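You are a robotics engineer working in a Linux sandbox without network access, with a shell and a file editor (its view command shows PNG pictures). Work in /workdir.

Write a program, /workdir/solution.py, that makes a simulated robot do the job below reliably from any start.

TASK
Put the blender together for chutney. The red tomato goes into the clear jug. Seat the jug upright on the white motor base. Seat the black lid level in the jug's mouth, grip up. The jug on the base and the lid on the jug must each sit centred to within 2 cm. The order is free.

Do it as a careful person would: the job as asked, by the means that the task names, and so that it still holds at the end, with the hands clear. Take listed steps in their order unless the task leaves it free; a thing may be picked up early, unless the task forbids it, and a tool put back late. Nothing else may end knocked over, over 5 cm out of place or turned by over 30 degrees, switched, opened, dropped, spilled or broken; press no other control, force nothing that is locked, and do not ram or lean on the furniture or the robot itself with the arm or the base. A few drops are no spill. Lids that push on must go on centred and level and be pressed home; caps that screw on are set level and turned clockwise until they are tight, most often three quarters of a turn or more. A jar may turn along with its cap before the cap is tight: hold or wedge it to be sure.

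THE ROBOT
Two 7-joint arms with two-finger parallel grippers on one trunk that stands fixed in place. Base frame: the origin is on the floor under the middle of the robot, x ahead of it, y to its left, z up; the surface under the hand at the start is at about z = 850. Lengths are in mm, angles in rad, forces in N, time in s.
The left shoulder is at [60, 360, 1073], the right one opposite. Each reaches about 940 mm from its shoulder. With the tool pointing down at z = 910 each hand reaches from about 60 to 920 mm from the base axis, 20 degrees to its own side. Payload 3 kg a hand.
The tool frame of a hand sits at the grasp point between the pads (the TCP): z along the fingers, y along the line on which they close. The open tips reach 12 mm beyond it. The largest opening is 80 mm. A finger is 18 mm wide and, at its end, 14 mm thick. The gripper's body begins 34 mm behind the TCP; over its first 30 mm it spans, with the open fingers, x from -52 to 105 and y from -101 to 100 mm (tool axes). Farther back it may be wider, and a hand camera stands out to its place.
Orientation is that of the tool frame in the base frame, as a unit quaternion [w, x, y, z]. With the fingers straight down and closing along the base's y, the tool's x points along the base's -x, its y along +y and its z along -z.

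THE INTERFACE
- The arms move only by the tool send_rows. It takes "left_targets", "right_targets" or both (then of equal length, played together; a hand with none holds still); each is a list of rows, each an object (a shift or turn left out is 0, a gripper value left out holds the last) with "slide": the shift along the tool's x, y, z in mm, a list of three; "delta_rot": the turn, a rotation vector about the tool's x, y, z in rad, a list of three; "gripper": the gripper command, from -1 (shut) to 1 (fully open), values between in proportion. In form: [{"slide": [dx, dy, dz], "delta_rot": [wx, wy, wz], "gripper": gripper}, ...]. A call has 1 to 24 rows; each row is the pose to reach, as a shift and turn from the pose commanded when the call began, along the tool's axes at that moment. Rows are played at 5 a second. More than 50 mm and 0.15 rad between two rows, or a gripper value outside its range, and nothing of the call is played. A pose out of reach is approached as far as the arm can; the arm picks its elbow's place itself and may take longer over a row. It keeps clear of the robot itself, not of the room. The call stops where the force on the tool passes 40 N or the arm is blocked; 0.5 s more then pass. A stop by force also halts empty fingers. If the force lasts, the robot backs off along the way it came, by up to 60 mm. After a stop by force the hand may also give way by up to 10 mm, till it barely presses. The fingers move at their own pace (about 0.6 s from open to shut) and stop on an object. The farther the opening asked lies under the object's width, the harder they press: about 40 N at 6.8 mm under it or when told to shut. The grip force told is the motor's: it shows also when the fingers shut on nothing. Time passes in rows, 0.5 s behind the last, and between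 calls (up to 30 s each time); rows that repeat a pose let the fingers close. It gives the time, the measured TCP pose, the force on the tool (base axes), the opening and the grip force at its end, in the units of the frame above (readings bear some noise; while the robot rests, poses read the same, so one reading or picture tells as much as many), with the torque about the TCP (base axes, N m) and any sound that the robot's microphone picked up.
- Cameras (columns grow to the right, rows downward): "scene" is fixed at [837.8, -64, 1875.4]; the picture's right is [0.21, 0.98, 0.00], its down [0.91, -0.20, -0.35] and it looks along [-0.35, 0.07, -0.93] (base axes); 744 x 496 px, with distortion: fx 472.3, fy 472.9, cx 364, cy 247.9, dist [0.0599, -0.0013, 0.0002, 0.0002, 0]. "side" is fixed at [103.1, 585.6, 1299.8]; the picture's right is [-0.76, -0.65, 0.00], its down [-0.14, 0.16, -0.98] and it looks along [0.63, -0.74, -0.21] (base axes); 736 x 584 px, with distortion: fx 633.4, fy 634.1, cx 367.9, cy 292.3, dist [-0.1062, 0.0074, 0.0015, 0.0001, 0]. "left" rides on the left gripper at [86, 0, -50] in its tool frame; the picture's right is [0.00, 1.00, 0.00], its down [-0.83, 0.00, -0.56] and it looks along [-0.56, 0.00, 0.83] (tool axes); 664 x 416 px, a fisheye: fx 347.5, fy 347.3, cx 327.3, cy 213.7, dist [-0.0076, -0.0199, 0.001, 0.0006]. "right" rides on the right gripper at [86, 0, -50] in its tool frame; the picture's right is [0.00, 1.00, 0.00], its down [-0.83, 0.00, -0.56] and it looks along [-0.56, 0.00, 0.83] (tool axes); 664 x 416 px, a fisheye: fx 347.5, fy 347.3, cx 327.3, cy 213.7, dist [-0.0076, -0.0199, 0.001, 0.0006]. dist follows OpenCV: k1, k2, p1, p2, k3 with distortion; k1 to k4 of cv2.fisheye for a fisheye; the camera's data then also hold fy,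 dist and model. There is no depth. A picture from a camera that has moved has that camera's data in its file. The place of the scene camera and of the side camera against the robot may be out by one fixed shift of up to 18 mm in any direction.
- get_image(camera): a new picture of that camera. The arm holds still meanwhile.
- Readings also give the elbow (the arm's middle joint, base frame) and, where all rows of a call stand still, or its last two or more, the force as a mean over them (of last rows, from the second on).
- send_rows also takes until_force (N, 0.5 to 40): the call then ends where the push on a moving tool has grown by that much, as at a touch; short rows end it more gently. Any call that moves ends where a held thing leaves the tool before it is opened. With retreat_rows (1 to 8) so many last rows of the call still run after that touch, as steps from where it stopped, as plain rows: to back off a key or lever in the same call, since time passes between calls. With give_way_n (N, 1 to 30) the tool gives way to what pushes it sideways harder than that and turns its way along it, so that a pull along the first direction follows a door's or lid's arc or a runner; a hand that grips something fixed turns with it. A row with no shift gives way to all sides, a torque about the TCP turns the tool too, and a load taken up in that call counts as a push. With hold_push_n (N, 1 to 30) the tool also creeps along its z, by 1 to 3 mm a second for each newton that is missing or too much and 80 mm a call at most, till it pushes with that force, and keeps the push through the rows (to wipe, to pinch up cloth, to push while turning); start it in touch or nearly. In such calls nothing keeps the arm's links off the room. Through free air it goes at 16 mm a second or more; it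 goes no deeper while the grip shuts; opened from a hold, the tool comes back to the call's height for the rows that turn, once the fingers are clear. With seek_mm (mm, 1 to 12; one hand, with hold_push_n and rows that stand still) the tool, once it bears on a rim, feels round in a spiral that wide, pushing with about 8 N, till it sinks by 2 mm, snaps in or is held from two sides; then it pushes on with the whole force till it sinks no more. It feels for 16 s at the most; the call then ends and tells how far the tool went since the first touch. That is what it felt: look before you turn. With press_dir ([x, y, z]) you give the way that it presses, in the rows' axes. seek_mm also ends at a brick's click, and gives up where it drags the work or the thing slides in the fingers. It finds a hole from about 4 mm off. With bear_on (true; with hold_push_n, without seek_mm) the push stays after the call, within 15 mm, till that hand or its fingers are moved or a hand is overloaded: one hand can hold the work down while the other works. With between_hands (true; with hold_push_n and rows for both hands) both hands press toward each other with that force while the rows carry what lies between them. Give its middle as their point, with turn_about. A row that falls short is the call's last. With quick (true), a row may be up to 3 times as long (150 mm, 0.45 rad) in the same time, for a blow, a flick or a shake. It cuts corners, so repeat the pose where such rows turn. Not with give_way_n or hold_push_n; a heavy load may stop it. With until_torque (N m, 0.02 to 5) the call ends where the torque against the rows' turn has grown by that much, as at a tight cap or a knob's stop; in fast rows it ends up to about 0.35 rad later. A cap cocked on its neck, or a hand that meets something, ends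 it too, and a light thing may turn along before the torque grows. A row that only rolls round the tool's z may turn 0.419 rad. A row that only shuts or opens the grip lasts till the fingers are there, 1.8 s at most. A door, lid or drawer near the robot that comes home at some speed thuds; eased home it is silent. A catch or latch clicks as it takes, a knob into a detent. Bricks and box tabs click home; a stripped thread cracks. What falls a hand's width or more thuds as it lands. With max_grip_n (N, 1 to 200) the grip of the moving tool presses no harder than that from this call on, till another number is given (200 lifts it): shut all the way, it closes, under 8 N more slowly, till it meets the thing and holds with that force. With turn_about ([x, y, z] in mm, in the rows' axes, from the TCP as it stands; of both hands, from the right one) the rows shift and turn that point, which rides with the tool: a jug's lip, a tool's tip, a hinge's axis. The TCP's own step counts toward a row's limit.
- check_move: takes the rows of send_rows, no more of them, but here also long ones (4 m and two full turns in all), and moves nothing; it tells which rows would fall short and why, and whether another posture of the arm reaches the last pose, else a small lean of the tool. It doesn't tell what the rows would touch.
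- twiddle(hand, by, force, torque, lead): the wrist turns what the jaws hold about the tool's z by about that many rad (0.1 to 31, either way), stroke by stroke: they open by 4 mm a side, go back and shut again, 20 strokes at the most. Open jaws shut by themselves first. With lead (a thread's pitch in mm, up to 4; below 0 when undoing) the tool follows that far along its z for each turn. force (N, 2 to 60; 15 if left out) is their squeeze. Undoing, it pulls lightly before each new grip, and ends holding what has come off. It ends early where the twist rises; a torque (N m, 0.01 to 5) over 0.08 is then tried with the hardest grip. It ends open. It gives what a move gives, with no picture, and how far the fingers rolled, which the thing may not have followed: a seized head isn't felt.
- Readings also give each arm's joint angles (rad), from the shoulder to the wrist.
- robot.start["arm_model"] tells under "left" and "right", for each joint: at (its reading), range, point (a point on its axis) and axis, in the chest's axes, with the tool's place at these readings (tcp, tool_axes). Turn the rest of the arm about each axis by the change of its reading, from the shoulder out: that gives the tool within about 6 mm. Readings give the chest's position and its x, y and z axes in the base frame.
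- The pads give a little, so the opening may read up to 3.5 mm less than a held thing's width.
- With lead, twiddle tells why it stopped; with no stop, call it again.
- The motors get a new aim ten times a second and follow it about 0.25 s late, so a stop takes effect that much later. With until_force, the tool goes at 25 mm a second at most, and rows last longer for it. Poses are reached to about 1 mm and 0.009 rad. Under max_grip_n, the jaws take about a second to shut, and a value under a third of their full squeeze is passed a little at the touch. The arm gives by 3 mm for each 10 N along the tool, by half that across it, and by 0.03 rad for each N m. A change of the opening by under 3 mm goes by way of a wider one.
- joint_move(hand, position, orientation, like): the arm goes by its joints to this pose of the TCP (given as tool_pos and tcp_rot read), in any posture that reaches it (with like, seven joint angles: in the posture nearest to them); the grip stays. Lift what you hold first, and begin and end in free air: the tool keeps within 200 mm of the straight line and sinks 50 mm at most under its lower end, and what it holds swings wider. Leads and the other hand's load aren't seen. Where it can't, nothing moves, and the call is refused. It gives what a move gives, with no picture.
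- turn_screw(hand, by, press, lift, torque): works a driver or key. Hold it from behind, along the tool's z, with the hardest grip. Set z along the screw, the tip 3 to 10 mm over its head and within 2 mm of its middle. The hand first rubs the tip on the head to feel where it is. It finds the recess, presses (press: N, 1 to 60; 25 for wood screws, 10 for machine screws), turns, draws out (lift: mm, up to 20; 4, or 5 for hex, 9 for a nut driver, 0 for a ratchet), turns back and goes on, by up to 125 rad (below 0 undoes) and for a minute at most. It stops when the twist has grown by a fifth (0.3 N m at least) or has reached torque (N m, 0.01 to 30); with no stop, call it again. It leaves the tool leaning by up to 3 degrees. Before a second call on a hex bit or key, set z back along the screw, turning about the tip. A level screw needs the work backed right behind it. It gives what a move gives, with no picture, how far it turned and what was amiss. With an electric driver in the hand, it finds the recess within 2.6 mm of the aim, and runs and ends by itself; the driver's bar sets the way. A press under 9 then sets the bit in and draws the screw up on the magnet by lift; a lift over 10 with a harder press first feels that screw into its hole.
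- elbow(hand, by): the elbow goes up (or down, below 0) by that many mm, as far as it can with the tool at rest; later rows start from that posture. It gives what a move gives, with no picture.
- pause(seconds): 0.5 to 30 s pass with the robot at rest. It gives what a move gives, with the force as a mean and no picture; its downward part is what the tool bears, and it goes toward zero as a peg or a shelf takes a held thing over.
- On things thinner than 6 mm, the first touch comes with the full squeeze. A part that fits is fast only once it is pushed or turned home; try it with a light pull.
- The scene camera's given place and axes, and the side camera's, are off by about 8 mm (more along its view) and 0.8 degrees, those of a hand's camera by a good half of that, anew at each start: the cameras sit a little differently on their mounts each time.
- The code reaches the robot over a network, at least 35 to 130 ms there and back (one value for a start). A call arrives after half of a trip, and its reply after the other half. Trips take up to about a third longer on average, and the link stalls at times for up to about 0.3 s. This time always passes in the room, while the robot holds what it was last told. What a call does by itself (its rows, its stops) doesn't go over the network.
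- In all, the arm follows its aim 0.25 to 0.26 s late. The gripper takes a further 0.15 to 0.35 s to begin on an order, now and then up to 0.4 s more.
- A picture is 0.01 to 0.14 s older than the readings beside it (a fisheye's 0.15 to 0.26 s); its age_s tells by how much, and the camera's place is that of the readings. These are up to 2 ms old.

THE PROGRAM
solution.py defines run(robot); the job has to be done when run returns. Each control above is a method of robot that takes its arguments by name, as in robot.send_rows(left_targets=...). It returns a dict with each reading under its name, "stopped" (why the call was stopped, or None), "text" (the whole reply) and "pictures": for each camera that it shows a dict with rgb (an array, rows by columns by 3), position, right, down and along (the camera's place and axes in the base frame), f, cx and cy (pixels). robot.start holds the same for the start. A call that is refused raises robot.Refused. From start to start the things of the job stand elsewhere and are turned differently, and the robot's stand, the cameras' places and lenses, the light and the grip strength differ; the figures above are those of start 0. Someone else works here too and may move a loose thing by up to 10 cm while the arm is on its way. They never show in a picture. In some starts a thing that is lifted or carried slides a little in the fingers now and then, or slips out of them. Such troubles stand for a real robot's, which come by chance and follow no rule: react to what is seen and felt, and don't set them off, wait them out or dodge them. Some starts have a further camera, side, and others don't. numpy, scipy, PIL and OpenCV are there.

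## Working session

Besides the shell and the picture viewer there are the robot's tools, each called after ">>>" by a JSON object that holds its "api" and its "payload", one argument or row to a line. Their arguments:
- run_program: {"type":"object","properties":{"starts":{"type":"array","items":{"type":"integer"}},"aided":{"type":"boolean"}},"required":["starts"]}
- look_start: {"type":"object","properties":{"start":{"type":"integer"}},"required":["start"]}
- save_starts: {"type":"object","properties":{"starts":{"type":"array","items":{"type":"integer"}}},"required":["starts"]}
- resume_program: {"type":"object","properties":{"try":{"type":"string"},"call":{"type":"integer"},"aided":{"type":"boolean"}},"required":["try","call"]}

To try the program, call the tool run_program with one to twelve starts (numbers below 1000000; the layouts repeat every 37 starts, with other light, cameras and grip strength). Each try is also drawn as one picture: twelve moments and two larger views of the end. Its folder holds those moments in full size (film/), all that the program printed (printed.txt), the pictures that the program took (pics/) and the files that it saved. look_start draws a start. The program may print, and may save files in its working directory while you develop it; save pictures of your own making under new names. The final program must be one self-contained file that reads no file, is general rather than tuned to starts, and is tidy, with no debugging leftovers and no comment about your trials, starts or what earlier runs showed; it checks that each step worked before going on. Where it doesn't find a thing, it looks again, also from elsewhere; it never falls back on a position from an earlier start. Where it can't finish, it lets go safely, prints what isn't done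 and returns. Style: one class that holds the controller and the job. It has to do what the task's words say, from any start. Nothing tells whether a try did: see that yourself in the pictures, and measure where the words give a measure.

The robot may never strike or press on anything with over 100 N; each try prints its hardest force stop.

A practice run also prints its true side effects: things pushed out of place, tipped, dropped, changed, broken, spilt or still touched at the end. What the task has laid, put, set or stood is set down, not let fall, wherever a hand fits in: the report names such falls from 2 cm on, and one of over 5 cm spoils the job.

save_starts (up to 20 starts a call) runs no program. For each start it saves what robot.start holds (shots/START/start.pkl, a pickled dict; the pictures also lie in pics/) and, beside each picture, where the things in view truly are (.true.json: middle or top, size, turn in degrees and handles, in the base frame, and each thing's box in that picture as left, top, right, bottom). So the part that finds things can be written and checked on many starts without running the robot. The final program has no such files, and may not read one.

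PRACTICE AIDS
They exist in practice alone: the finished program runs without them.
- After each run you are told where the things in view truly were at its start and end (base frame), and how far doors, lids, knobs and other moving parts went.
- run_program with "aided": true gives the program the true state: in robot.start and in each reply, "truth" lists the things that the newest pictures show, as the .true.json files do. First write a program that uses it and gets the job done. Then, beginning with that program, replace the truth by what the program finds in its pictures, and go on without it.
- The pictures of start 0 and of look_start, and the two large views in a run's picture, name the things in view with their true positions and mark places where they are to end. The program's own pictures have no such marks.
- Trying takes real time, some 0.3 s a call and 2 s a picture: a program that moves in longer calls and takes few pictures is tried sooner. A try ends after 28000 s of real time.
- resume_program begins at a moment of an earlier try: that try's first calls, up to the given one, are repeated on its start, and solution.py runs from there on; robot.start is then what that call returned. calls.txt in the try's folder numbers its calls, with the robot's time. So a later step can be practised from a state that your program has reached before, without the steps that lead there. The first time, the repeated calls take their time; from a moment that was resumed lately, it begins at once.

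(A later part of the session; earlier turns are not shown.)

```bash
cd /workdir/dev; cat p4_ctl.py
```

```text
class BlenderJob:
    """Drives the two arms and does the job."""

    def __init__(self, robot):
        self.robot, self.reading = robot, robot.start
        self.cameras = list(robot.start["pictures"])
        self.belief = first_belief()
        self.things, self.doubted, self.held = {}, set(THINGS), None
        self.tried = {name: [] for name in STEPS}
        self.barred = {hand: [] for hand in HANDS}
        self.arms, self.roomy = {}, []
        chest, chest_axes = np.array(robot.start["chest position"]), np.array(robot.start["chest axes"])
        for hand in HANDS:
            model = robot.start["arm_model"][hand]
            low, high = np.array(model["range"]).T
            self.arms[hand] = dict(
                at=np.array(model["at"]), low=low, high=high,
                points=chest + np.array(model["point"]) @ chest_axes, axes=unit(np.array(model["axis"]) @ chest_axes),
                tcp=chest + np.array(model["tcp"]) @ chest_axes,
                tool=Rotation.from_matrix((np.array(model["tool_axes"]) @ chest_axes).T).as_matrix())
            centres, radii = body_spheres(self.arms[hand], self.joints(hand)[None])
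            own_room = [self.shoulder(hand) - 150 * X, self.shoulder(hand), self.berth(hand)]
            self.roomy += [*np.column_stack([centres[0, :, :2], radii])] + [(*point[:2], 105) for point in own_room]
        self.views = [self.view_of(camera, picture) for camera, picture in robot.start["pictures"].items()]

    # ------------------------------------------------------------ readings and motion

    def call(self, name, **arguments):
        try:
            reply = getattr(self.robot, name)(**arguments)
        except self.robot.Refused as refusal:
            raise RuntimeError(f"the robot refused: {refusal}") from refusal
        if "clock" in reply:
            self.reading = reply
        return reply

    def joints(self, hand):
        return np.array(self.reading[f"{hand}_joint angles"], float)

    def shoulder(self, hand):
        return self.arms[hand]["points"][0]

    def berth(self, hand):
        """The pose in which a hand waits out of the way, its camera on the counter."""
        return make_pose(self.shoulder(hand) * [1, 0.95, 0] + [400, 0, COUNTER + 470], np.pi)

    def frame(self, hand):
        """The measured TCP and tool axes."""
        w, x, y, z = self.reading[f"{hand}_tcp_rot"]
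        return np.array(self.reading[f"{hand}_tool_pos"], float), Rotation.from_quat([x, y, z, w]).as_matrix()

    def pose(self, hand):
        return pose_of(*self.frame(hand))

    def opening(self, hand):
        return self.reading[f"{hand}_opening"]

    def holding(self):
        """Whether the fingers still stand as wide as the thing that they took."""
        low, high = STEPS[self.held["name"]]["widths"]
        return low < self.opening(self.held["hand"]) < high

    def send(self, hand, poses, **options):
        """Plays these poses as rows; tells whether they were stopped."""
        point, axes = self.frame(hand)
        twists = Rotation.from_matrix(axes.T @ tool_axes(poses)).as_rotvec()
        rows = [{"slide": slide.tolist(), "delta_rot": twist.tolist()}
                for slide, twist in zip((poses[:, :3] - point) @ axes, twists)]
        stopped = self.call("send_rows", **{f"{hand}_targets": rows}, **options)["stopped"]
        if self.held:
            require(self.holding(), f"the {self.held['name']} slipped out of the fingers")
        return bool(stopped)

    def confirm(self, hand, goal, stopped):
        """Checks that a hand has got to a pose; if not, later plans keep away from that pose."""
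        if stopped or np.linalg.norm(self.pose(hand)[:3] - goal[:3]) > 10:
            self.barred[hand].append(goal)
            raise RuntimeError(f"the {hand} hand did not get to {goal[:3].round()}")

    def span(self, hand, goal):
        start = self.pose(hand)
        way = goal - start
        way[3] = wrap(way[3])
        return start, way

    def move(self, hand, goal, step=36.0):
        """Goes to a pose in a straight line, easing in and out."""
        for _ in range(8):
            start, way = self.span(hand, goal)
            length = max(np.linalg.norm(way[:3]), 330 * np.abs(way[3:]).sum()) / step
            pieces = max(1, np.ceil(length / 18))
            pace = np.array([0.3, 0.7] + [1] * int(length / pieces) + [0.6, 0.25, 0, 0])
            stopped = self.send(hand, start + np.outer(np.cumsum(pace) / pace.sum() / pieces, way))
            if stopped or pieces == 1:
                break
        self.confirm(hand, goal, stopped)

    def lift(self, hand, height, step=12.0):
        self.move(hand, shifted(self.pose(hand), height * Z), step)

    def feel(self, hand, goal, step=3.0):
        """Creeps toward a pose; tells whether the tool met something on the way."""
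        for _ in range(8):
            start, way = self.span(hand, goal)
            count = max(1, int(np.ceil(np.linalg.norm(way[:3]) / step)))
            shares = np.minimum(np.arange(1, min(count + 2, 24) + 1) / count, 1)
            if self.send(hand, start + np.outer(shares, way), until_force=3.5):
                return True
            if shares[-1] == 1:
                break
        return False

    def bear(self, hand, force):
        """From a touch, sinks or eases off until the tool presses down with this force."""
        for _ in range(8):
            missing = force - self.call("pause", seconds=1.0)[f"{hand}_contact_force"][2]
            if abs(missing) < 2 + 0.1 * force:
                break
            self.send(hand, np.array([shifted(self.pose(hand), -np.clip(missing / 2.5, -3.5, 3.5) * Z)] * 3))

    def grip(self, hand, opening, force=200):
        rows = [{"gripper": opening / 40 - 1}] * (7 if force < 200 else 3)
        self.call("send_rows", **{f"{hand}_targets": rows}, max_grip_n=force)

    def swing(self, plan):
        """Goes by the joints, through free air, to the first pose of a plan."""
        hand, pose, stopped = plan["hand"], plan["route"][0], True
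        x, y, z, w = Rotation.from_matrix(tool_axes(pose)).as_quat()
        with suppress(RuntimeError):
            stopped = self.call("joint_move", hand=hand, position=pose[:3].tolist(),
                                orientation=[w, x, y, z], like=plan["joints"].tolist())["stopped"]
        self.confirm(hand, pose, stopped)

    # ------------------------------------------------------------ planning

    def columns(self, without=()):
        """The known things as upright cylinders (x, y, radius, top)."""
        found = []
        for name, thing in self.things.items():
            for reach, radius, top in COLUMNS[name] if name not in without else []:
                x, y, z = thing["at"] + reach * thing["axes"][:, 0]
                found.append((x, y, radius, z + top))
        return np.array(found).reshape(-1, 4)

    def ceiling(self):
        """A height that nothing on the counter passes."""
        return self.columns()[:, 3].max(initial=COUNTER + 250)

    def strain(self, hand, joints, columns, room, load=None):
        """The cost of postures: near things, the waiting hand or joint limits, or outside the room known free."""
        arm, berth = self.arms[hand], self.berth(OTHER[hand])
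        centres, radii = body_spheres(arm, joints, load)
        gap = clearance(centres, radii, columns).min(1, initial=100)
        for *centre, radius in WAITING_SPHERES:
            apart = np.linalg.norm(centres - berth[:3] - tool_axes(berth) @ centre, axis=-1)
            gap = np.minimum(gap, (apart - radii - radius).min(1))
        bulk = slice(FINGER_SPHERES, len(HAND_SPHERES) + len(ARM_RADII))
        height = (centres[:, bulk, 2] - radii[bulk]).min(1) - COUNTER
        leeway = np.repeat([45, 26, 13], [len(HAND_SPHERES), len(ARM_RADII), len(radii) - bulk.stop])
        beyond = (((centres[..., :2] @ COMPASS.T - room).max(2) + radii) / leeway).max(1)
        slack = np.minimum(joints - arm["low"], arm["high"] - joints).min(1)
        excess = [(28 - gap) / 12, (22 - height) / 8, beyond, (0.5 - slack) / 0.22, (1 - joints[:, 3]) / 0.2]
        return np.sum(np.maximum(excess, 0) ** 3, 0)

    def seeds(self, hand, poses, swivel):
        """Postures from which to solve for these poses, the elbow swung aside by swivel."""
        arm = self.arms[hand]
        sense = np.sign(arm["axes"][:, 2])
        aim, rest = poses[:, :3] - self.shoulder(hand), arm["tcp"] - self.shoulder(hand)
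        bearing = np.arctan2(aim[:, 1], aim[:, 0])
        rest_turn = np.arctan2(rest[1], rest[0]) - pose_of(arm["tcp"], arm["tool"])[3]
        joints = np.tile([0, 0.3, 0, 1.7, 0, 1.2, 0], (len(poses), 1))
        joints[:, 0], joints[:, 2] = (bearing + swivel) * sense[0], -swivel * sense[2]
        middle = (arm["low"][6] + arm["high"][6]) / 2
        joints[:, 6] = middle + wrap(arm["at"][6] + (poses[:, 3] - bearing + rest_turn) * sense[6] - middle)
        return np.clip(joints, arm["low"], arm["high"])

    def stretch(self, hand, poses):
        """How far the arm must stretch for these poses, as a share of its length."""
        fingers = tool_axes(poses)[..., 2]
        aim = poses[..., :3] - 207 * fingers - self.shoulder(hand)
        along = np.sum(aim * fingers, -1)
        across = np.linalg.norm(aim - along[..., None] * fingers, axis=-1)
        return np.hypot(along, across - 88) / 718

    def plan(self, hand, routes, costs, legs, best=None):
        """Plays routes (n, poses, 6) on the arm model; gives the best plan, or the one passed in.

        legs holds for each leg its obstacles and, route by route, the spheres that ride in the tool
        frame. An empty hand swings to the first pose in a posture of choice; a full one is there.
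        """
        arm, now, limit = self.arms[hand], self.joints(hand), best["cost"] if best else WORST_COST
        discs = np.vstack([self.roomy, self.columns()[:, :3]])
        room = (discs[:, :2] @ COMPASS.T + discs[:, 2:]).max(0)
        for pose in self.barred[hand]:
            apart = np.concatenate([(routes - pose)[..., :3] / 70, wrap(routes - pose)[..., 3:] / (30 * DEG)], -1)
            costs = costs + 8 * np.exp(-np.sum(apart ** 2, -1)).max(1)
        index = np.flatnonzero((self.stretch(hand, routes).max(1) < 1) & (costs < limit))
        if not len(index):
            return best
        if self.held:
            entry, worst = np.tile(now, (len(index), 1)), np.zeros(len(index))
        else:
            index, swivel = np.repeat(index, 3), np.tile([-0.9, 0, 0.9], len(index))
            first = routes[index, 0]
            entry = follow(arm, self.seeds(hand, first, swivel), first[:, :3], tool_axes(first), 12)
            worst = np.max([self.strain(hand, now + share * (entry - now), self.columns(), room)
                            for share in np.linspace(0.15, 1, 7)], 0)
        joints, ways = entry, np.diff(routes, axis=1)
        for leg, (columns, loads) in enumerate(legs):
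            length = max(np.linalg.norm(ways[index, leg, :3], axis=1).max() / 45, np.abs(ways[index, leg, 3:]).max() * 4)
            for share in np.linspace(0, 1, int(length) + 2)[1:]:
                pose = routes[index, leg] + share * ways[index, leg]
                joints = follow(arm, joints, pose[:, :3], tool_axes(pose), 3)
                missed = np.linalg.norm(forward(arm, joints)[0] - pose[:, :3], axis=1) > 3
                strain = self.strain(hand, joints, columns, room, None if loads is None else loads[index])
                worst = np.maximum(worst, strain + WORST_COST * missed)
                fair = worst + costs[index] < limit
                if not fair.any():
                    return best
                index, joints, entry, worst = index[fair], joints[fair], entry[fair], worst[fair]
        total = worst + costs[index] + 0.03 * np.abs(entry - now).sum(1)
        k = np.argmin(total)
        return dict(hand=hand, route=routes[index[k]], joints=entry[k], cost=total[k]) if total[k] < limit else best

    def plan_visit(self, hands, poses, costs):
        """Plans a swing to the best of these poses that lies high over the counter."""
        best, too_low = None, poses[:, 2] < self.ceiling() + 60
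        for hand in hands:
            best = self.plan(hand, np.stack([poses] * 2, 1), costs + WORST_COST * too_low, [(self.columns(), None)], best)
        require(best, "no free way through the air")
        return best

    def park(self, hand):
        if np.linalg.norm((self.pose(hand) - self.berth(hand))[:3]) > 20:
            self.swing(self.plan_visit([hand], self.berth(hand)[None], np.zeros(1)))

    def begin(self, plan):
        """Parks the other hand and swings to the start of a plan."""
        self.park(OTHER[plan["hand"]])
        self.swing(plan)

    def grasps(self, name, lean):
        """The poses with this lean in which the fingers can take a thing, and their costs."""
        thing = self.things[name]
        yaw, side = grid(np.arange(0, 360, 15) * DEG, [-1, 1] if name == "jug" else [0])
        costs = shunning(yaw, self.tried[name]) + ((lean - STEPS[name]["lean"]) / (28 * DEG)) ** 2
        if name == "tomato":
            offset = TOMATO_GRIP * Z
        elif name == "lid":
            tip_depth, tip_lead = 12 * np.cos(lean) + 9 * np.sin(lean), max(12 * np.sin(lean) - 9 * np.cos(lean), 0)
            offset = (LID_TOP + tip_depth - 4) * Z - tip_lead / 2 * heading(yaw)
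        else:
            handle, wall = np.arctan2(*thing["axes"][1::-1, 0]), yaw + side * np.pi / 2
            offset = WALL_RADIUS * heading(wall) + (JUG_HEIGHT - min(18, finger_depth(lean, 16) - 4)) * Z
            handle_unseen = np.minimum((wrap(yaw - handle) / (65 * DEG)) ** 4, 2.5)
            costs += handle_unseen + WORST_COST * (np.abs(wrap(wall - handle)) < 35 * DEG)
        point = thing["at"] + righting(thing["axes"]).inv().apply(offset)
        return make_pose(point, yaw, lean, -side * WALL_TAPER), costs

    def plan_step(self, hand, name, foot, axes, grasps, costs, best=None):
        """Plans to take a thing in one of these grasps to its seat, turning it on the way if that helps.

        The route runs through: back from the grasp, above it, the grasp, lifted, over the seat, placed.
        """
        support, seat = STEPS[name]["support"], self.seat(name)
        top = self.things[support]["at"][2] + max(column[2] for column in COLUMNS[support])
        leans = grasps[:1, 4]
        if name == "tomato":
            seat[2] = top - TOMATO_GRIP - finger_depth(0, 0)
            leans = np.array([35, 50] if raised(self.things[support]["at"]) else [0, 25]) * DEG
        index, change, headroom, lean = grid(range(len(grasps)), np.arange(-120, 121, 10 if self.held else 20) * DEG,
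                                             [14, 26, 115] if self.held else [30, 120], leans)
        grasp, costs = grasps[index.astype(int)], costs[index.astype(int)]
        offset = (turn(Z, change) @ (grasp[:, :3] - foot)[..., None])[..., 0]
        placed = make_pose(seat + offset, grasp[:, 3] + change, lean, grasp[:, 5])
        over = shifted(placed, (top + headroom - seat[2])[:, None] * Z)
        above = at_height(grasp, np.maximum(over[:, 2:3], grasp[:, 2:3] + 50))
        back = shifted(above, -40 * tool_axes(grasp)[..., 2])
        routes = np.stack([back, above, grasp, at_height(grasp, over[:, 2:3]), over, placed], 1)
        loads = np.tile(LOADS[name].astype(float), (len(grasp), 1, 1))
        loads[..., :3] = (foot + LOADS[name][:, :3] @ axes.T - grasp[:, None, :3]) @ tool_axes(grasp)
        others = self.columns([name, "tomato"])
        legs = [(others, None)] * 3 + [(others, loads), (self.columns([name, "tomato", support]), None)]
        costs = costs + 0.15 * np.abs(change) + np.abs(headroom - 28) / 40 + 4 * (lean - leans[0])
        begin = 2 if self.held else 0
        return self.plan(hand, routes[:, begin:], costs, legs[begin:], best)

    def choose(self, name):
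        """The best hand, grasp and route for a step; None if there is no way."""
        thing, best = self.things[name], None
        for lean in LEANS[LEANS <= STEPS[name]["steepest"]]:
            for hand in HANDS:
                best = self.plan_step(hand, name, thing["at"], thing["axes"], *self.grasps(name, lean), best)
        return best
```

```bash
cd /workdir/dev; cat p5_see.py p6_job.py p7_log.py
```

```text
    # ------------------------------------------------------------ seeing

    def view_of(self, camera, picture, spheres=()):
        """A picture made ready for use, with the robot's own parts and these spheres blanked out."""
        spheres = list(spheres)
        for hand in HANDS:
            if hand == camera:
                point, axes = self.frame(hand)
                spheres += [(*point + axes @ [0, side * (self.opening(hand) / 2 + y), z], radius)
                            for side in (-1, 1) for y, z, radius in FINGER_MASK]
            else:
                centres, radii = body_spheres(self.arms[hand], self.joints(hand)[None])
                spheres += list(np.column_stack([centres[0], radii]))
        return make_view(camera, picture, np.array(spheres))

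    def look(self, camera, past_load=True):
        load = [(*self.load()[0] + 20 * Z, SHADOWS[self.held["name"]])] if self.held and past_load else []
        return self.view_of(camera, self.call("get_image", camera=camera)["pictures"][camera], load)

    def true_up(self, view):
        """Corrects a view by what is known of its camera's mount."""
        eye, axes = view["given"]
        view["mount"] = self.belief[0][SLOTS[view["camera"]]]
        view["axes"] = axes @ Rotation.from_rotvec(-view["mount"][3:]).as_matrix()
        view["eye"] = eye - view["axes"] @ view["mount"][:3]

    def blur(self, view, point):
        """How far a point seen in this view may be out, from what is not known of the mount."""
        slot, effect = SLOTS[view["camera"]], mount_effect(view, point)
        return np.sqrt(np.diag(effect @ self.belief[1][slot, slot] @ effect.T).max())

    def measure(self, name, view, foot, axes, reach):
        """Fits a standing thing to a view, within about reach of this pose; None if it isn't there."""
        self.true_up(view)
        blur, up, seen_as = self.blur(view, foot), raised(foot), guise(name, foot)
        tilt = 0.04 if up and name != "tomato" else 1e-4
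        spin = 0.1 if name in HANDLES else 1e-4
        parts = OUTLINES[seen_as] + HANDLES.get(name, [])
        foot, axes = hunt(view, parts, foot, axes, foot, (reach + blur, reach + blur, blur + 4 * up, tilt, tilt, spin))
        found = fit(view, parts, foot, axes, (40, 40, 40, tilt, tilt, spin))
        between_fingers = np.linalg.norm(foot - view["eye"]) < 150
        return found if found["match"] > MATCHES[seen_as] * (0.6 if between_fingers else 1) else None

    def keep(self, name, belief, axes):
        self.belief = belief
        self.things[name] = dict(axes=axes)
        for other, thing in self.things.items():
            thing["at"] = belief[0][SLOTS[other]]

    def expect(self, name, foot, axes):
        """Notes where a thing should now stand, until a look confirms it."""
        self.keep(name, renewed(self.belief, name, foot), righting(axes).as_matrix() @ axes)
        self.doubted.add(name)

    def track(self, name, view):
        """Finds a standing thing again near its known place; tells whether it is there."""
        thing = self.things[name]
        found = self.measure(name, view, thing["at"], thing["axes"], 7)
        if found is None:
            return False
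        moved = renewed(self.belief, name, [*found["at"][:2], thing["at"][2]])
        for belief in [moved] if raised(thing["at"]) else [self.belief, moved]:
            if belief := fused(belief, name, view, found):
                self.keep(name, belief, found["axes"])
                return True
        return False

    def sight(self, name, hand):
        """Looks whether a thing still stands where it did; other things in view help to true up the camera."""
        view = self.look(hand)
        for other in ("base", "jug", "lid"):
            covered = other == "base" and raised(self.things["jug"]["at"])
            if other != name and other not in self.doubted and not covered and not raised(self.things[other]["at"]):
                self.track(other, view)
        return self.track(name, view)

    def likely_places(self, name, views, floor):
        """The places on a level where most views agree that the thing shows."""
        xs, ys = np.arange(100, 1150, CELL), np.arange(-1000, 1000, CELL)
        feet = np.stack(np.broadcast_arrays(xs[:, None], ys, floor), -1)
        parts, votes = OUTLINES[guise(name, feet[0, 0])], 0
        for view in views:
            self.true_up(view)
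            score = np.array([likeness(view, parts, row, UPRIGHT, 4, 16) for row in feet], np.float32)
            size = 2 * int(1 + 1.5 * self.blur(view, feet.mean((0, 1))) / CELL) + 1
            disc = cv2.getStructuringElement(cv2.MORPH_ELLIPSE, (size, size))
            votes = votes + np.maximum(cv2.dilate(score, disc), 0) ** 2
        votes, places = cv2.GaussianBlur(votes, (0, 0), 1), []
        for _ in range(3):
            places.append(feet.reshape(-1, 3)[np.argmax(votes)])
            votes[np.linalg.norm(feet - places[-1], axis=-1) < 70] = 0
        return places

    def facing(self, name, views, foot):
        """A thing's axes, by the side on which its handle shows."""
        if name not in HANDLES:
            return UPRIGHT
        turns, votes = turn(Z, np.arange(0, 360, 4) * DEG), 0
        for view in views:
            spread = [4 + self.blur(view, foot)] * 2 + [0] * 4
            seen, _ = hunt(view, OUTLINES[guise(name, foot)], foot, UPRIGHT, foot, spread)
            votes = votes + np.maximum(likeness(view, HANDLES[name], np.tile(seen, (90, 1)), turns, 6), 0) ** 2
        return turns[np.argmax(votes)]

    def find(self, name, views):
        """Searches the views for a thing. Gives the likeliest place and whether it surely is there."""
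        guesses = []
        for floor in [COUNTER, self.seat(name)[2]] if self.tried.get(name) else [COUNTER]:
            for foot in self.likely_places(name, views, floor):
                axes = self.facing(name, views, foot)
                fits = [(view, self.measure(name, view, foot, axes, 5)) for view in views]
                fits = sorted((pair for pair in fits if pair[1]), key=lambda pair: np.trace(pair[1]["doubt"]))
                belief, used = renewed(self.belief, name, foot), []
                for view, found in fits:
                    if better := fused(belief, name, view, found):
                        belief = better
                        used.append(dict(found, camera=view["camera"]))
                guesses.append((sum(found["match"] for found in used), foot, belief, used))
        _, foot, belief, used = max(guesses, key=lambda guess: guess[0])
        sure = len(used) > 1 and (name not in STEPS or any(found["camera"] in HANDS for found in used))
        if sure:
            self.keep(name, belief, used[0]["axes"])
        return foot, sure

    def inspect(self, target, tried, slant=0.0):
        """Looks down at a point with a hand's camera, at about this slant and from a side not yet tried."""
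        yaw, lean, distance = grid(np.arange(0, 360, 30) * DEG, np.arange(-10, 81, 15) * DEG, range(320, 680, 70))
        axes = tool_axes(make_pose(target, yaw, lean))
        points = target - axes @ HAND_EYE - distance[:, None] * (axes @ HAND_SIGHT)
        askew = np.arccos(-axes[:, 2] @ HAND_SIGHT) - slant
        costs = (askew / (20 * DEG)) ** 2 + (distance - 320) / 100 + 3 * shunning(yaw, tried)
        plan = self.plan_visit(HANDS, make_pose(points, yaw, lean), costs)
        tried.append(plan["route"][0, 3])
        self.begin(plan)
        self.views.append(self.look(plan["hand"]))
        return self.views[-1]

    def examine(self, name):
        """Looks closely, from two sides if need be, whether a thing is where it is thought to be."""
        foot, tried, found = self.things[name]["at"], [], False
        slant = 40 * DEG if name == "lid" and raised(foot) else 0.0
        for _ in range(2):
            found |= self.track(name, self.inspect(foot + 0.7 * COLUMNS[name][0][2] * Z, tried, slant))
            if found and (not raised(foot) or self.seated(name)):
                break
        return found

    def search(self, name):
        """Searches the counter for a thing, looking again from elsewhere; tells whether it was found."""
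        tried, hint = [], None
        for look in range(2 if name in BYSTANDERS else LOOKS):
            if look == 1:
                for hand in HANDS:
                    self.park(hand)
                self.views += [self.look(camera) for camera in self.cameras]
            elif look > 1:
                across = self.shoulder(HANDS[look // 2 % 2]) * [0, 0.6, 0] + [680, 0, COUNTER]
                with suppress(RuntimeError):
                    self.inspect(across if look % 2 else hint, tried)
            hint, sure = self.find(name, self.views[-6:])
            if sure and (not raised(self.things[name]["at"]) or self.examine(name)):
                return True
        return False

    def survey(self):
        """Makes sure of each thing whose place is in doubt; tells whether the job's things were all found."""
        for name in [name for name in THINGS if name in self.doubted]:
            known = name in self.things
            if known and name == "tomato" and raised(self.things[name]["at"]):
                self.expect(name, self.seat(name), UPRIGHT)
            if not (known and self.examine(name) or self.search(name) or name in BYSTANDERS):
                print(f"The {name} is nowhere to be seen standing.")
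                return False
            self.doubted.remove(name)
        return True

    # ------------------------------------------------------------ handling

    def seat(self, name):
        """Where a thing's underside is to rest."""
        support = self.things[STEPS[name]["support"]]
        return support["at"] + STEPS[name]["height"] * support["axes"][:, 2]

    def seated(self, name):
        """Whether a thing was last seen centred and level on its seat."""
        miss = (self.things[name]["at"] - self.seat(name)) * [1, 1, 0.7]
        return np.linalg.norm(miss) < STEPS[name]["play"] and righting(self.things[name]["axes"]).magnitude() < 3 * DEG

    def load(self):
        """The held thing's place and axes, by how it last hung in the fingers."""
        point, tool = self.frame(self.held["hand"])
        return point + tool @ self.held["at"], tool @ self.held["axes"]

    def hang(self, foot, axes):
        point, tool = self.frame(self.held["hand"])
        self.held.update(at=(foot - point) @ tool, axes=tool.T @ axes)

    def watch(self):
        """Looks how the held jug or lid now hangs in the fingers; gives its place and axes."""
        name, hand = self.held["name"], self.held["hand"]
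        if name != "tomato":
            view, parts = self.look(hand, past_load=False), OUTLINES[name] + HANDLES.get(name, [])
            self.true_up(view)
            spin = 0.08 if name in HANDLES else 1e-3
            hunted = hunt(view, parts, *self.load(), self.frame(hand)[0], (3, 3, 4, 0.08, 0.08, spin))
            stayed, slid = (fit(view, parts, *pose, (4, 4, 4, 0.03, 0.03, spin)) for pose in (self.load(), hunted))
            found = slid if slid["match"] > stayed["match"] + 0.06 else stayed
            if found["match"] > MATCHES[name] + 0.05:
                self.hang(found["at"], found["axes"])
        return self.load()

    def hover(self, place):
        """Brings the held thing upright, with its underside at this place."""
        hand = self.held["hand"]
        for _ in range(4):
            (foot, axes), (point, tool) = self.watch(), self.frame(hand)
            fix = righting(axes if self.held["name"] != "tomato" else UPRIGHT)
            if np.linalg.norm(foot - place) < 1.5 and fix.magnitude() < 1 * DEG:
                break
            self.move(hand, pose_of(place + fix.apply(point - foot), fix.as_matrix() @ tool), 10)

    def pick(self, name, plan):
        """Follows a plan down to a thing, keeping an eye on it, then grips it and lifts it a little."""
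        hand, step, planned = plan["hand"], STEPS[name], self.things[name]["at"]
        _, above, grasp = plan["route"][:3]

        def drift():
            require(self.sight(name, hand), f"the {name} is no longer where it was")
            shift = self.things[name]["at"] - planned
            require(np.linalg.norm(shift) < 25, f"the {name} has moved")
            return shift

        self.begin(plan)
        if step["opening"] < 80:
            self.grip(hand, step["opening"])
        shift = drift()
        self.move(hand, shifted(above, shift))
        self.move(hand, shifted(grasp, shift + (65 if name == "tomato" else 42) * Z))
        shift = drift()
        self.move(hand, at_height(shifted(grasp, shift), self.pose(hand)[2]))
        if self.feel(hand, shifted(grasp, shift)):
            require(self.pose(hand)[2] < grasp[2] + shift[2] + 10, f"the fingers landed on the {name}")
            self.lift(hand, 1)
        require(np.linalg.norm(drift() - shift) < 7, f"the {name} has moved")
        self.grip(hand, 0, step["squeeze"])
        self.tried[name].append(grasp[3])
        self.held = dict(name=name, hand=hand, origin=self.things[name]["at"], way_back=[self.pose(hand)])
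        self.hang(self.things[name]["at"], self.things[name]["axes"])
        require(self.holding(), f"the fingers missed the {name}")
        self.lift(hand, 30, 8)
        self.hover(self.held["origin"] + 30 * Z)

    def follow_support(self, name):
        """Looks for the held thing's support with one camera after another; tells how far it has moved."""
        support, before, views = STEPS[name]["support"], self.seat(name), []
        if not raised(self.things[support]["at"]):
            for camera in sorted(self.cameras, key=lambda camera: camera != self.held["hand"]):
                views.append(self.look(camera))
                if self.track(support, views[-1]):
                    break
            else:
                self.find(support, views)
        return self.seat(name) - before

    def carry(self, name, hand):
        """Carries the held thing over its seat, stopping short of it to see that it is still there."""
        for _ in range(3):
            plan = self.plan_step(hand, name, *self.load(), self.pose(hand)[None], np.zeros(1))
            require(plan, f"no free way for the {name}")
            _, lifted, over, _ = plan["route"]
            short = over + (lifted - over) * 135 / max(135, np.linalg.norm((lifted - over)[:3]))
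            for pose in (lifted, short):
                self.move(hand, pose, 25)
                self.held["way_back"].append(pose)
            shift = self.follow_support(name)
            if np.linalg.norm(shift) < 20:
                break
        self.move(hand, shifted(over, shift), 25)
        self.held["way_back"].append(self.pose(hand))

    def put_in(self, hand):
        """Lowers the tomato into the jug until the gripper's body rests on the rim."""
        require(self.sight("jug", hand), "the jug is no longer where it was")
        jug, pose = self.things["jug"]["at"], self.pose(hand)
        mouth = make_pose(jug + JUG_HEIGHT * Z, *pose[3:])
        self.move(hand, at_height(mouth, pose[2]), 12)
        self.move(hand, shifted(mouth, 38 * Z), 12)
        touched = self.feel(hand, shifted(mouth, -44 * Z), 4)
        inside = mouth[2] - self.pose(hand)[2] > finger_depth(pose[4], 60) - 10
        require(touched and inside, "the tomato did not go into the jug's mouth")
        self.lift(hand, 2)
        require(self.sight("jug", hand) and np.linalg.norm(self.things["jug"]["at"] - jug) < 20, "the jug has moved")

    def lower(self, place, press):
        """Sets the held thing down at a place; tells how far above it the thing has come to rest."""
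        hand = self.held["hand"]
        self.hover(place + HOVER * Z)
        require(self.feel(hand, shifted(self.pose(hand), -(HOVER + 10) * Z), 2), "nothing is there to set it on")
        self.bear(hand, press)
        return self.watch()[0][2] - place[2]

    def set_home(self, name, hand):
        """Seats the held jug or lid, trying all round the aim while it rides on the edge."""
        for offset in [*np.zeros((2, 3)), *6 * heading(np.array([0, 3, 1, 4, 2, 5]) * 60 * DEG)]:
            home = self.lower(self.seat(name) + offset, STEPS[name]["press"]) < 4.5
            self.bear(hand, 1)
            if home:
                return
            self.lift(hand, HOVER - 6)
        raise RuntimeError(f"the {name} would not go home")

    def release(self):
        """Opens the fingers and notes where the held thing should now be."""
        name, hand = self.held["name"], self.held["hand"]
        if self.holding():
            self.expect(name, *self.load())
        self.held = None
        self.grip(hand, min(STEPS[name]["opening"], self.opening(hand) + (12 if name == "tomato" else 36)))

    def withdraw(self, hand):
        """Lifts an empty hand over everything, drawing it toward its shoulder where the arm is stretched."""
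        pose, ceiling = self.pose(hand), self.ceiling()
        if pose[2] < ceiling + 60:
            with suppress(RuntimeError):
                self.move(hand, at_height(pose, max(pose[2], ceiling + 32)), 20)
            drawn = np.outer([0, 0.05, 0.1, 0.15, 0.2], self.shoulder(hand) - pose[:3])
            clear = at_height(shifted(pose, drawn), ceiling + 80)
            self.move(hand, clear[np.argmin(np.maximum(self.stretch(hand, clear), 0.95))])
        if self.opening(hand) < 78:
            self.grip(hand, 80)

    def put_back(self):
        """Returns the held thing along the way it came and sets it down."""
        hand, (grasp, *way) = self.held["hand"], self.held["way_back"]
        with suppress(RuntimeError):
            if way:
                self.move(hand, at_height(self.pose(hand), way[-1][2]), 12)
            for pose in way[::-1]:
                self.move(hand, pose, 25)
            self.move(hand, shifted(grasp, 40 * Z), 25)
            self.hover(self.held["origin"] + HOVER * Z)
        with suppress(RuntimeError):
            if self.feel(hand, shifted(self.pose(hand), (COUNTER - 10 - self.load()[0][2]) * Z)):
                self.bear(hand, 1)

    # ------------------------------------------------------------ the job

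    def next_step(self):
        """The first open step that has a way, and its plan. The lid goes on last."""
        ready = [name for name in self.undone() if name != "lid"] or ["lid"]
        for name in ready:
            if name == "jug" and not raised(self.things["jug"]["at"]):
                self.doubted.add("base")
                require(self.survey(), "the jug has nowhere to go")
            if plan := self.choose(name):
                return name, plan
        self.doubted.update(ready)
        raise RuntimeError(f"no hand can bring the {' or the '.join(ready)} to its place")

    def assemble(self, name, plan):
        """Does one step, and leaves what it has touched in doubt until that has been looked at."""
        hand = plan["hand"]
        self.views = []
        self.doubted |= {name} | ({"tomato"} if name == "jug" else set())
        self.pick(name, plan)
        self.carry(name, hand)
        try:
            if name == "tomato":
                self.put_in(hand)
            else:
                self.set_home(name, hand)
        except RuntimeError:
            self.doubted.add(STEPS[name]["support"])
            raise
        self.release()
        self.withdraw(hand)

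    def recover(self):
        """Gets both hands empty and clear after a setback."""
        if self.held:
            if self.holding():
                self.put_back()
            self.release()
        for hand in HANDS:
            with suppress(RuntimeError):
                self.withdraw(hand)

    def undone(self):
        return [name for name in STEPS if name in self.doubted or not self.seated(name)]

    def run(self):
        for _ in range(ROUNDS):
            try:
                if not self.survey() or not self.undone():
                    break
                self.assemble(*self.next_step())
            except RuntimeError as setback:
                print(f"Setback: {setback}.")
                self.recover()
        for hand in HANDS:
            with suppress(RuntimeError):
                self.park(hand)
        for name in self.undone():
            print(f"Not done: the {name} is not seen in its place with the {STEPS[name]['support']}.")
        if not self.undone():
            print("The blender is put together.")


def run(robot):
    BlenderJob(robot).run()


# ---- development logging (not part of the final program)
import pickle, time, functools
np.set_printoptions(suppress=True, linewidth=220, precision=1)
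LOG = open('log.txt', 'w'); PICS = []; TRUTH = {}; NCALL = [0]; NOSIDE = False; JUGFIRST = False
def log(*a): print(*a, file=LOG); LOG.flush()
def true_pose(name):
    T = TRUTH
    try:
        if name == 'tomato': return np.array(T['tomato']['centre']) - 26 * Z, Z
        if name == 'jug':
            a, b = np.array(T['blender jug_top']['top']), np.array(T["blender jug's rim_top"]['top']); u = unit(b - a); return a - 22 * u, u
        if name == 'lid': return np.array(T['blender lid']['centre']) - 19 * Z, None
        if name == 'base': return np.array(T["blender's base_top"]['top']) - 150 * Z, Z
    except KeyError: pass
def err(name, at, axes):
    t = true_pose(name); s = f'{at} tilt{axes[:2, 2] / DEG}'
    if t: s += f' ERR {at - t[0]}' + (f' {(axes[:2, 2] - t[1][:2]) / DEG}' if t[1] is not None else f" truetilt {TRUTH['blender lid']['tilt']}")
    return s
_fit = fit; LAST = {}
def fit(*a):
    LAST['g'] = LAST.get('f'); LAST['f'] = _fit(*a); return LAST['f']
class Logged(BlenderJob):
    def call(s, name, **a):
        NCALL[0] += 1
        try: r = super().call(name, **a)
        except RuntimeError as e: log('    REFUSED', name, e, a if name == 'joint_move' else ''); raise
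        for t in r.get('truth', []): TRUTH[t['name'] + ('_top' if 'top' in t else '')] = t
        if name == 'get_image':
            c = a['camera']; PICS.append(dict(cam=c, pic=r['pictures'][c], truth=dict(TRUTH), read={k: v for k, v in s.reading.items() if k not in ('pictures', 'truth', 'text', 'arm_model')}, belief=s.belief, held=s.held and dict(s.held), things={k: dict(v) for k, v in s.things.items()}))
            log(f'    #{NCALL[0]} pic {len(PICS) - 1} {c}')
        else:
            h = a.get('hand') or ('left' if 'left_targets' in a else 'right' if 'right_targets' in a else s.held['hand'])
            p = s.pose(h); heard = r.get('heard') or r.get('sound') or ''
            log(f"    #{NCALL[0]} {name[:5]}{'F' if 'until_force' in a else ''} {h[0]} t{r['clock']:.0f} {p[:3]} {p[3:] / DEG} F{r[h + '_contact_force']} op{r[h + '_opening']} {(r['stopped'] or '')[:90]} {heard}")
        return r
    def track(s, name, view):
        ok = super().track(name, view); t = s.things[name]
        log(f"  track {name} {view['camera']} {ok} m{LAST['f']['match']:.2f}", err(name, t['at'], t['axes']) if ok else ''); return ok
    def find(s, name, views):
        t0 = time.time(); r = super().find(name, views)
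        log(f"  find {name} {len(views)} views {r} {time.time() - t0:.1f}s", err(name, s.things[name]['at'], s.things[name]['axes']) if r[1] else ''); return r
    def watch(s):
        r = super().watch()
        if s.held['name'] != 'tomato': log(f"  watch m{max(LAST['f']['match'], LAST['g']['match']):.2f} (stay {LAST['g']['match']:.2f})", err(s.held['name'], *r))
        return r
    def choose(s, name):
        t0 = time.time(); p = None if JUGFIRST and name == 'tomato' and not raised(s.things['jug']['at']) else super().choose(name)
        if p is None: log('NOPLAN', name); return p
        r = p['route']
        log(f"PLAN {name} {p['hand']} cost {p['cost']:.1f} {r[2, 3:] / DEG} -> {r[-1, 3:] / DEG} {time.time() - t0:.1f}s"); return p
    def recover(s):
        import sys; log('SETBACK', sys.exc_info()[1]); super().recover()
def run(robot):
    for t in robot.start.get('truth', []): TRUTH[t['name'] + ('_top' if 'top' in t else '')] = t
    if NOSIDE: robot.start['pictures'].pop('side', None)
    j = Logged(robot); log('cameras', j.cameras)
    try: j.run()
    finally:
        log('END t', j.reading['clock'], j.undone()); pickle.dump(PICS, open('pics.pkl', 'wb'))
```

```bash
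cd /workdir/dev; cat p3_vis.py; cat jg.py; cat sm.py; ls ../runs | tail -20
```

```text
# ---------------------------------------------------------------- pictures

def project(view, points):
    """Pixel columns and rows of points in the base frame."""
    x, y, z = np.moveaxis((points - view["eye"]).astype(np.float32) @ view["axes"].astype(np.float32), -1, 0)
    k = view["dist"]
    if view["fisheye"]:
        radius = np.hypot(x, y) + 1e-6
        angle = np.minimum(np.arctan2(radius, z), 1.5)
        s = angle * angle
        gain = angle * (1 + s * (k[0] + s * (k[1] + s * (k[2] + s * k[3])))) / radius
        u, v = x * gain, y * gain
    else:
        depth = np.maximum(z, 0.6 * np.hypot(x, y) + 1e-3)
        x, y = x / depth, y / depth
        s = x * x + y * y
        gain = 1 + s * (k[0] + s * (k[1] + s * k[4]))
        u = x * gain + 2 * k[2] * x * y + k[3] * (s + 2 * x * x)
        v = y * gain + 2 * k[3] * x * y + k[2] * (s + 2 * y * y)
    return view["cx"] + view["f"] * u, view["cy"] + view["fy"] * v


def make_view(camera, picture, spheres):
    """A picture as layers of darkness, redness and tint, blank where the spheres hide the room."""
    axes = np.stack([picture["right"], picture["down"], picture["along"]], 1)
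    view = {key: float(picture[key]) for key in ("f", "fy", "cx", "cy")}
    view.update(camera=camera, dist=[float(k) for k in picture["dist"]], fisheye=picture["model"] == "fisheye",
                eye=np.array(picture["position"], float), axes=Rotation.from_matrix(axes).as_matrix())
    view["given"] = view["eye"], view["axes"]
    red, green, blue = cv2.split(cv2.GaussianBlur(picture["rgb"].astype(np.float32) + 8, (0, 0), 0.7))
    hidden = np.zeros(red.shape, np.uint8)
    if view["fisheye"]:
        rows, columns = np.indices(red.shape)
        hidden[np.hypot(columns - view["cx"], rows - view["cy"]) > view["f"]] = 1
    for centre, radius in zip(spheres[:, :3], spheres[:, 3]):
        sight = centre - view["eye"]
        if sight @ axes[:, 2] > radius:
            across = np.linalg.svd(sight[None])[2][1:]
            rim = np.stack(project(view, centre + radius * COMPASS @ across), 1)
            cv2.fillConvexPoly(hidden, np.round(rim).astype(np.int32), 1)
    other = np.maximum(green, blue)
    layers = dict(dark=-np.log(np.maximum(red, other)), red=1 - other / red,
                  tint=cv2.GaussianBlur(np.log((green + blue) / (2 * red)), (0, 0), 1.2))
    view["layers"] = {name: np.where(hidden, np.float32("nan"), layer) for name, layer in layers.items()}
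    return view


def sample(view, layer, points):
    """A layer's values at points (n, m, 3); not a number where they are out of sight."""
    u, v = project(view, points)
    return cv2.remap(view["layers"][layer], u, v, cv2.INTER_LINEAR, borderValue=float("nan"))


def outline(kind, shape, eye, count):
    """Points of a part's outline as seen from eye, with the ways across and along it there.

    The part is the outside or the inside of a round body with a profile of (radius, height), or
    a tube along a path of (radius, height, half width). All is in the thing's own frame.
    """
    shape = np.array(shape, float)
    if kind == "tube":
        leg, share = np.divmod((np.arange(count) // 2 + 0.5) * (len(shape) - 1) / (count // 2), 1)
        start, step = shape[leg.astype(int)], np.diff(shape, axis=0)[leg.astype(int)]
        middles, tangents = (start + share[:, None] * step)[:, :2] @ [X, Z], step[:, :2] @ [X, Z]
        ways = unit(np.cross(tangents, middles - eye[..., None, :])) * np.resize([1, -1], count)[:, None]
        return middles + (start + share[:, None] * step)[:, 2:] * ways, ways, tangents
    side = 1 if kind == "outside" else -1
    ways = heading((np.arange(count) + 0.5) * 2 * np.pi / count)
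    radius, height = shape.T
    reach = (radius - (eye @ ways.T)[..., None]) / np.maximum(eye[..., 2, None, None] - height, 1)
    pick = np.argmax(side * reach, -1)
    return radius[pick][..., None] * ways + height[pick][..., None] * Z, side * ways, np.cross(Z, ways)


def likeness(view, parts, feet, axes, gap, count=24):
    """How well the parts' outlines show (-1 to 1) for each of these places and turns of a thing."""
    eyes, to_base = ((view["eye"] - feet)[:, None] @ axes)[:, 0], np.swapaxes(axes, -1, -2)
    drops = []
    for layer, contrast, kind, shape in parts:
        points, ways, _ = outline(kind, shape, eyes, count)
        points, step = feet[:, None] + points @ to_base, gap * ways @ to_base
        drops.append((sample(view, layer, points - step) - sample(view, layer, points + step)) / contrast)
    drops = np.clip(np.concatenate(drops, 1), -1, 1)
    return np.nansum(drops, 1) / np.maximum(np.isfinite(drops).sum(1), 0.6 * drops.shape[1])


def hunt(view, parts, foot, axes, pivot, spread):
    """Tries shifts, and turns about the pivot, of about this spread; gives the pose that shows best."""
    random = np.random.default_rng(0)
    size = 150 * int(np.sum(np.array(spread) > [4, 4, 4, 0.01, 0.01, 0.01]) + 1)
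    moves = random.normal(size=(4 * size, 6))
    moves[0] = 0
    for scatter, gap in zip(np.geomspace(0.5, 0.04, 12), np.geomspace(5, 1.5, 12)):
        turns = Rotation.from_rotvec((moves * spread)[:, 3:]).as_matrix()
        feet = pivot + turns @ (foot - pivot) + (moves * spread)[:, :3]
        order = np.argsort(0.004 * np.square(moves).sum(1) - likeness(view, parts, feet, turns @ axes, gap))
        best = moves[order[:size // 20]]
        moves = np.vstack([best, np.repeat(best, 19, 0) + scatter * random.normal(size=(19 * len(best), 6))])
    return feet[order[0]], turns[order[0]] @ axes


def edges(view, parts, foot, axes, pixels, count=64):
    """Finds the edges within some pixels of a thing's outlines.

    Gives the outline points, the normals of the planes of sight through their edges, the edges'
    strengths (not a number where out of sight) and the pixels that a mm makes at each.
    """
    found, rows = [], np.arange(count)
    steps = np.arange(-pixels - 2, pixels + 2.1, 0.5)
    for layer, contrast, kind, shape in parts:
        points, ways, tangents = (v @ axes.T for v in outline(kind, shape, (view["eye"] - foot) @ axes, count))
        sight = points + foot - view["eye"]
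        across = unit(np.cross(tangents, sight))
        across *= np.sign(np.sum(across * ways, 1))[:, None]
        scale = view["f"] / np.linalg.norm(sight, axis=1)
        step = across / scale[:, None]
        values = sample(view, layer, (points + foot)[:, None] + steps[:, None] * step[:, None])
        hidden = np.isnan(values).any(1)
        values = np.nan_to_num(values)
        levels = -np.exp(-values) if layer == "dark" else values
        slope = np.roll(levels, 1, 1) - np.roll(levels, -1, 1)
        peak = np.argmax((slope * np.exp(-0.5 * (steps / pixels) ** 2))[:, 4:-4], 1) + 4
        before, at, after = (slope[rows, peak + k] for k in (-1, 0, 1))
        offset = steps[peak] + np.clip((after - before) / np.maximum(8 * at - 4 * (before + after), 1e-6), -0.5, 0.5)
        strength = np.clip((values[rows, peak - 4] - values[rows, peak + 4]) / contrast, 0, 1)
        normals = unit(np.cross(tangents, sight + offset[:, None] * step))
        found.append((points + foot, normals, np.where(hidden, np.nan, strength), scale))
    return [np.concatenate(column) for column in zip(*found)]


def fit(view, parts, foot, axes, slack):
    """Fits a thing's pose to the edges near its outlines; slack is how far the pose may be out."""
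    prior, moved = np.diag(1 / np.square(slack)), np.zeros(6)
    for pixels in (6, 4, 3, 2.5):
        points, normals, strength, scale = edges(view, parts, foot, axes, pixels)
        miss = np.sum(normals * (view["eye"] - points), 1) * scale
        jacobian = np.concatenate([normals, np.cross(points - foot, normals)], 1) * scale[:, None]
        step = np.zeros(6)
        for width in np.geomspace(pixels, 1, 6):
            weight = 0.2 * np.nan_to_num(strength) / (1 + ((miss - jacobian @ step) / width) ** 2) ** 2
            certainty = jacobian.T * weight @ jacobian + prior
            step = np.linalg.solve(certainty, jacobian.T @ (weight * miss) - prior @ moved)
        moved += step
        foot, axes = foot + step[:3], Rotation.from_rotvec(step[3:]).as_matrix() @ axes
    share = np.isfinite(strength).mean()
    close = np.abs(miss - jacobian @ step) < 1 + 0.6 * scale
    return dict(at=foot, axes=axes, doubt=np.linalg.inv(certainty)[:3, :3],
                match=np.mean(np.nan_to_num(strength) * close) / max(share, 0.5))


def raised(foot):
    """Whether a thing at this place stands on something other than the counter."""
    return foot[2] > COUNTER + 10


def guise(name, foot):
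    """On the base, the jug's foot and the collar round it show as one."""
    return "seated jug" if name == "jug" and raised(foot) else name


# ---------------------------------------------------------------- the belief
# A belief is a Kalman filter's state and covariance: each camera's error of mounting (a shift and
# a turn in its own axes), then each thing's place.

SLOTS = {name: slice(6 * k, 6 * k + 6) for k, name in enumerate(CAMERAS)}
SLOTS.update({name: slice(6 * len(CAMERAS) + 3 * k, 6 * len(CAMERAS) + 3 * k + 3) for k, name in enumerate(THINGS)})


def first_belief():
    on_hand, fixed = [4, 4, 4] + [0.35 * DEG] * 3, [10, 10, 14] + [0.6 * DEG] * 3
    spread = np.concatenate([on_hand if camera in HANDS else fixed for camera in CAMERAS] + [np.ones(3 * len(THINGS))])
    return np.zeros(len(spread)), np.diag(spread ** 2)


def renewed(belief, name, foot):
    """The belief with a thing put about here; on the counter its height is known well."""
    (state, doubt), slot = (part.copy() for part in belief), SLOTS[name]
    state[slot] = [*foot[:2], foot[2] if raised(foot) else COUNTER]
    doubt[slot, :] = doubt[:, slot] = 0
    doubt[slot, slot] = np.diag(np.square([60, 60, 8 if raised(foot) else 0.4]))
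    return state, doubt


def mount_effect(view, point):
    """How a point seems to shift with each error of the camera's mount."""
    return np.hstack([view["axes"], np.cross(view["axes"].T, point - view["eye"]).T])


def fused(belief, name, view, found):
    """The belief bettered by a fit, or None if the two don't agree."""
    (state, doubt), mount, place = belief, SLOTS[view["camera"]], SLOTS[name]
    effect = np.zeros((3, len(state)))
    effect[:, place], effect[:, mount] = np.eye(3), mount_effect(view, found["at"])
    miss = found["at"] - state[place] - effect[:, mount] @ (state[mount] - view["mount"])
    sight = found["at"] - view["eye"]
    rough = max(ROUGHNESS[name], 0.015 * raised(state[place]))
    noise = found["doubt"] + rough ** 2 * (np.outer(sight, sight) + 130 ** 2 * np.eye(3))
    trust = np.linalg.inv(effect @ doubt @ effect.T + noise)
    if miss @ trust @ miss > 18:
        return None
    gain = doubt @ effect.T @ trust
    return state + gain @ miss, doubt - gain @ effect @ doubt
import glob,re,sys
for d in sorted(sum([glob.glob(f'/workdir/runs/{a}*') for a in sys.argv[1:]],[])):
    try: L=open(d+'/log.txt').read().split('\n')
    except: continue
    on=False
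    for i,l in enumerate(L):
        if l.startswith('PLAN'):
            if on: print(s)
            on=l.startswith('PLAN jug'); s=d.split('/')[-1]+' '+re.sub(r'\s+',' ',l[9:l.find('->')]); n=0
        elif on and l.startswith('  watch'):
            n+=1
            s+=' |'+re.sub(r'\s+',' ',re.search(r'tilt\[(.*?)\]',l).group(1)) if n<3 else ''
            if n==1: s+=' op'+L[i-2].split('op')[1][:4]+' was'+L[i-3].split('op')[1][:4]
        elif on and 'left the tool' in l: s+=' SLIP '+re.sub(r'\s+',' ',l[:l.find('F[')])+' prev '+[re.sub(r'\s+',' ',m[m.find('['):m.find('F[')]) for m in L[:i] if 'send' in m][-1]
    if on: print(s)
"""sm.py run-prefix: short summary of logs"""
import sys,glob,re,numpy as np
for d in sorted(sum([glob.glob(f'/workdir/runs/{a}*') for a in sys.argv[1:]],[])):
    L=open(d+'/log.txt').read().split('\n'); out=[]; ms={}; er={}
    cur=''
    for l in L:
        if l.startswith('PLAN'): cur=l.split()[1]; out.append(re.sub(r'\s+',' ',l[5:]).replace(' cost','').replace('right','R').replace('left','L').rsplit(' ',1)[0])
        elif l.startswith('SETBACK') or l.startswith('END'): out.append(l)
        elif 'find' in l and 'False' in l: out.append('nofind:'+l.split()[1])
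        elif l.startswith('  watch'):
            ms.setdefault(cur,[]).append(float(l.split()[1][1:]))
            m=re.search(r'ERR \[(.*?)\]',l)
            if m: er.setdefault(cur,[]).append(np.linalg.norm([float(v) for v in m.group(1).split()]))
        elif 'stopped' in l and 'send_F' not in l: out.append('STOP'+l[3:8]+l[l.index('stopped')+7:][:70])
    n=sum('send_F' in l and 'stopped' in l for l in L)
    print(d.split('/')[-1],'side' if 'side' in L[0] else 'noside','touches',n,{k:(min(v),round(max(er.get(k,[0])),1)) for k,v in ms.items()}); print('    ',' | '.join(out))
019_start36
020_start34
021_start0
021_start12
021_start15
021_start18
021_start20
021_start27
021_start3
021_start32
021_start34
021_start35
021_start5
021_start73
022_start12
022_start15
022_start18
022_start19
022_start27
022_start73
```

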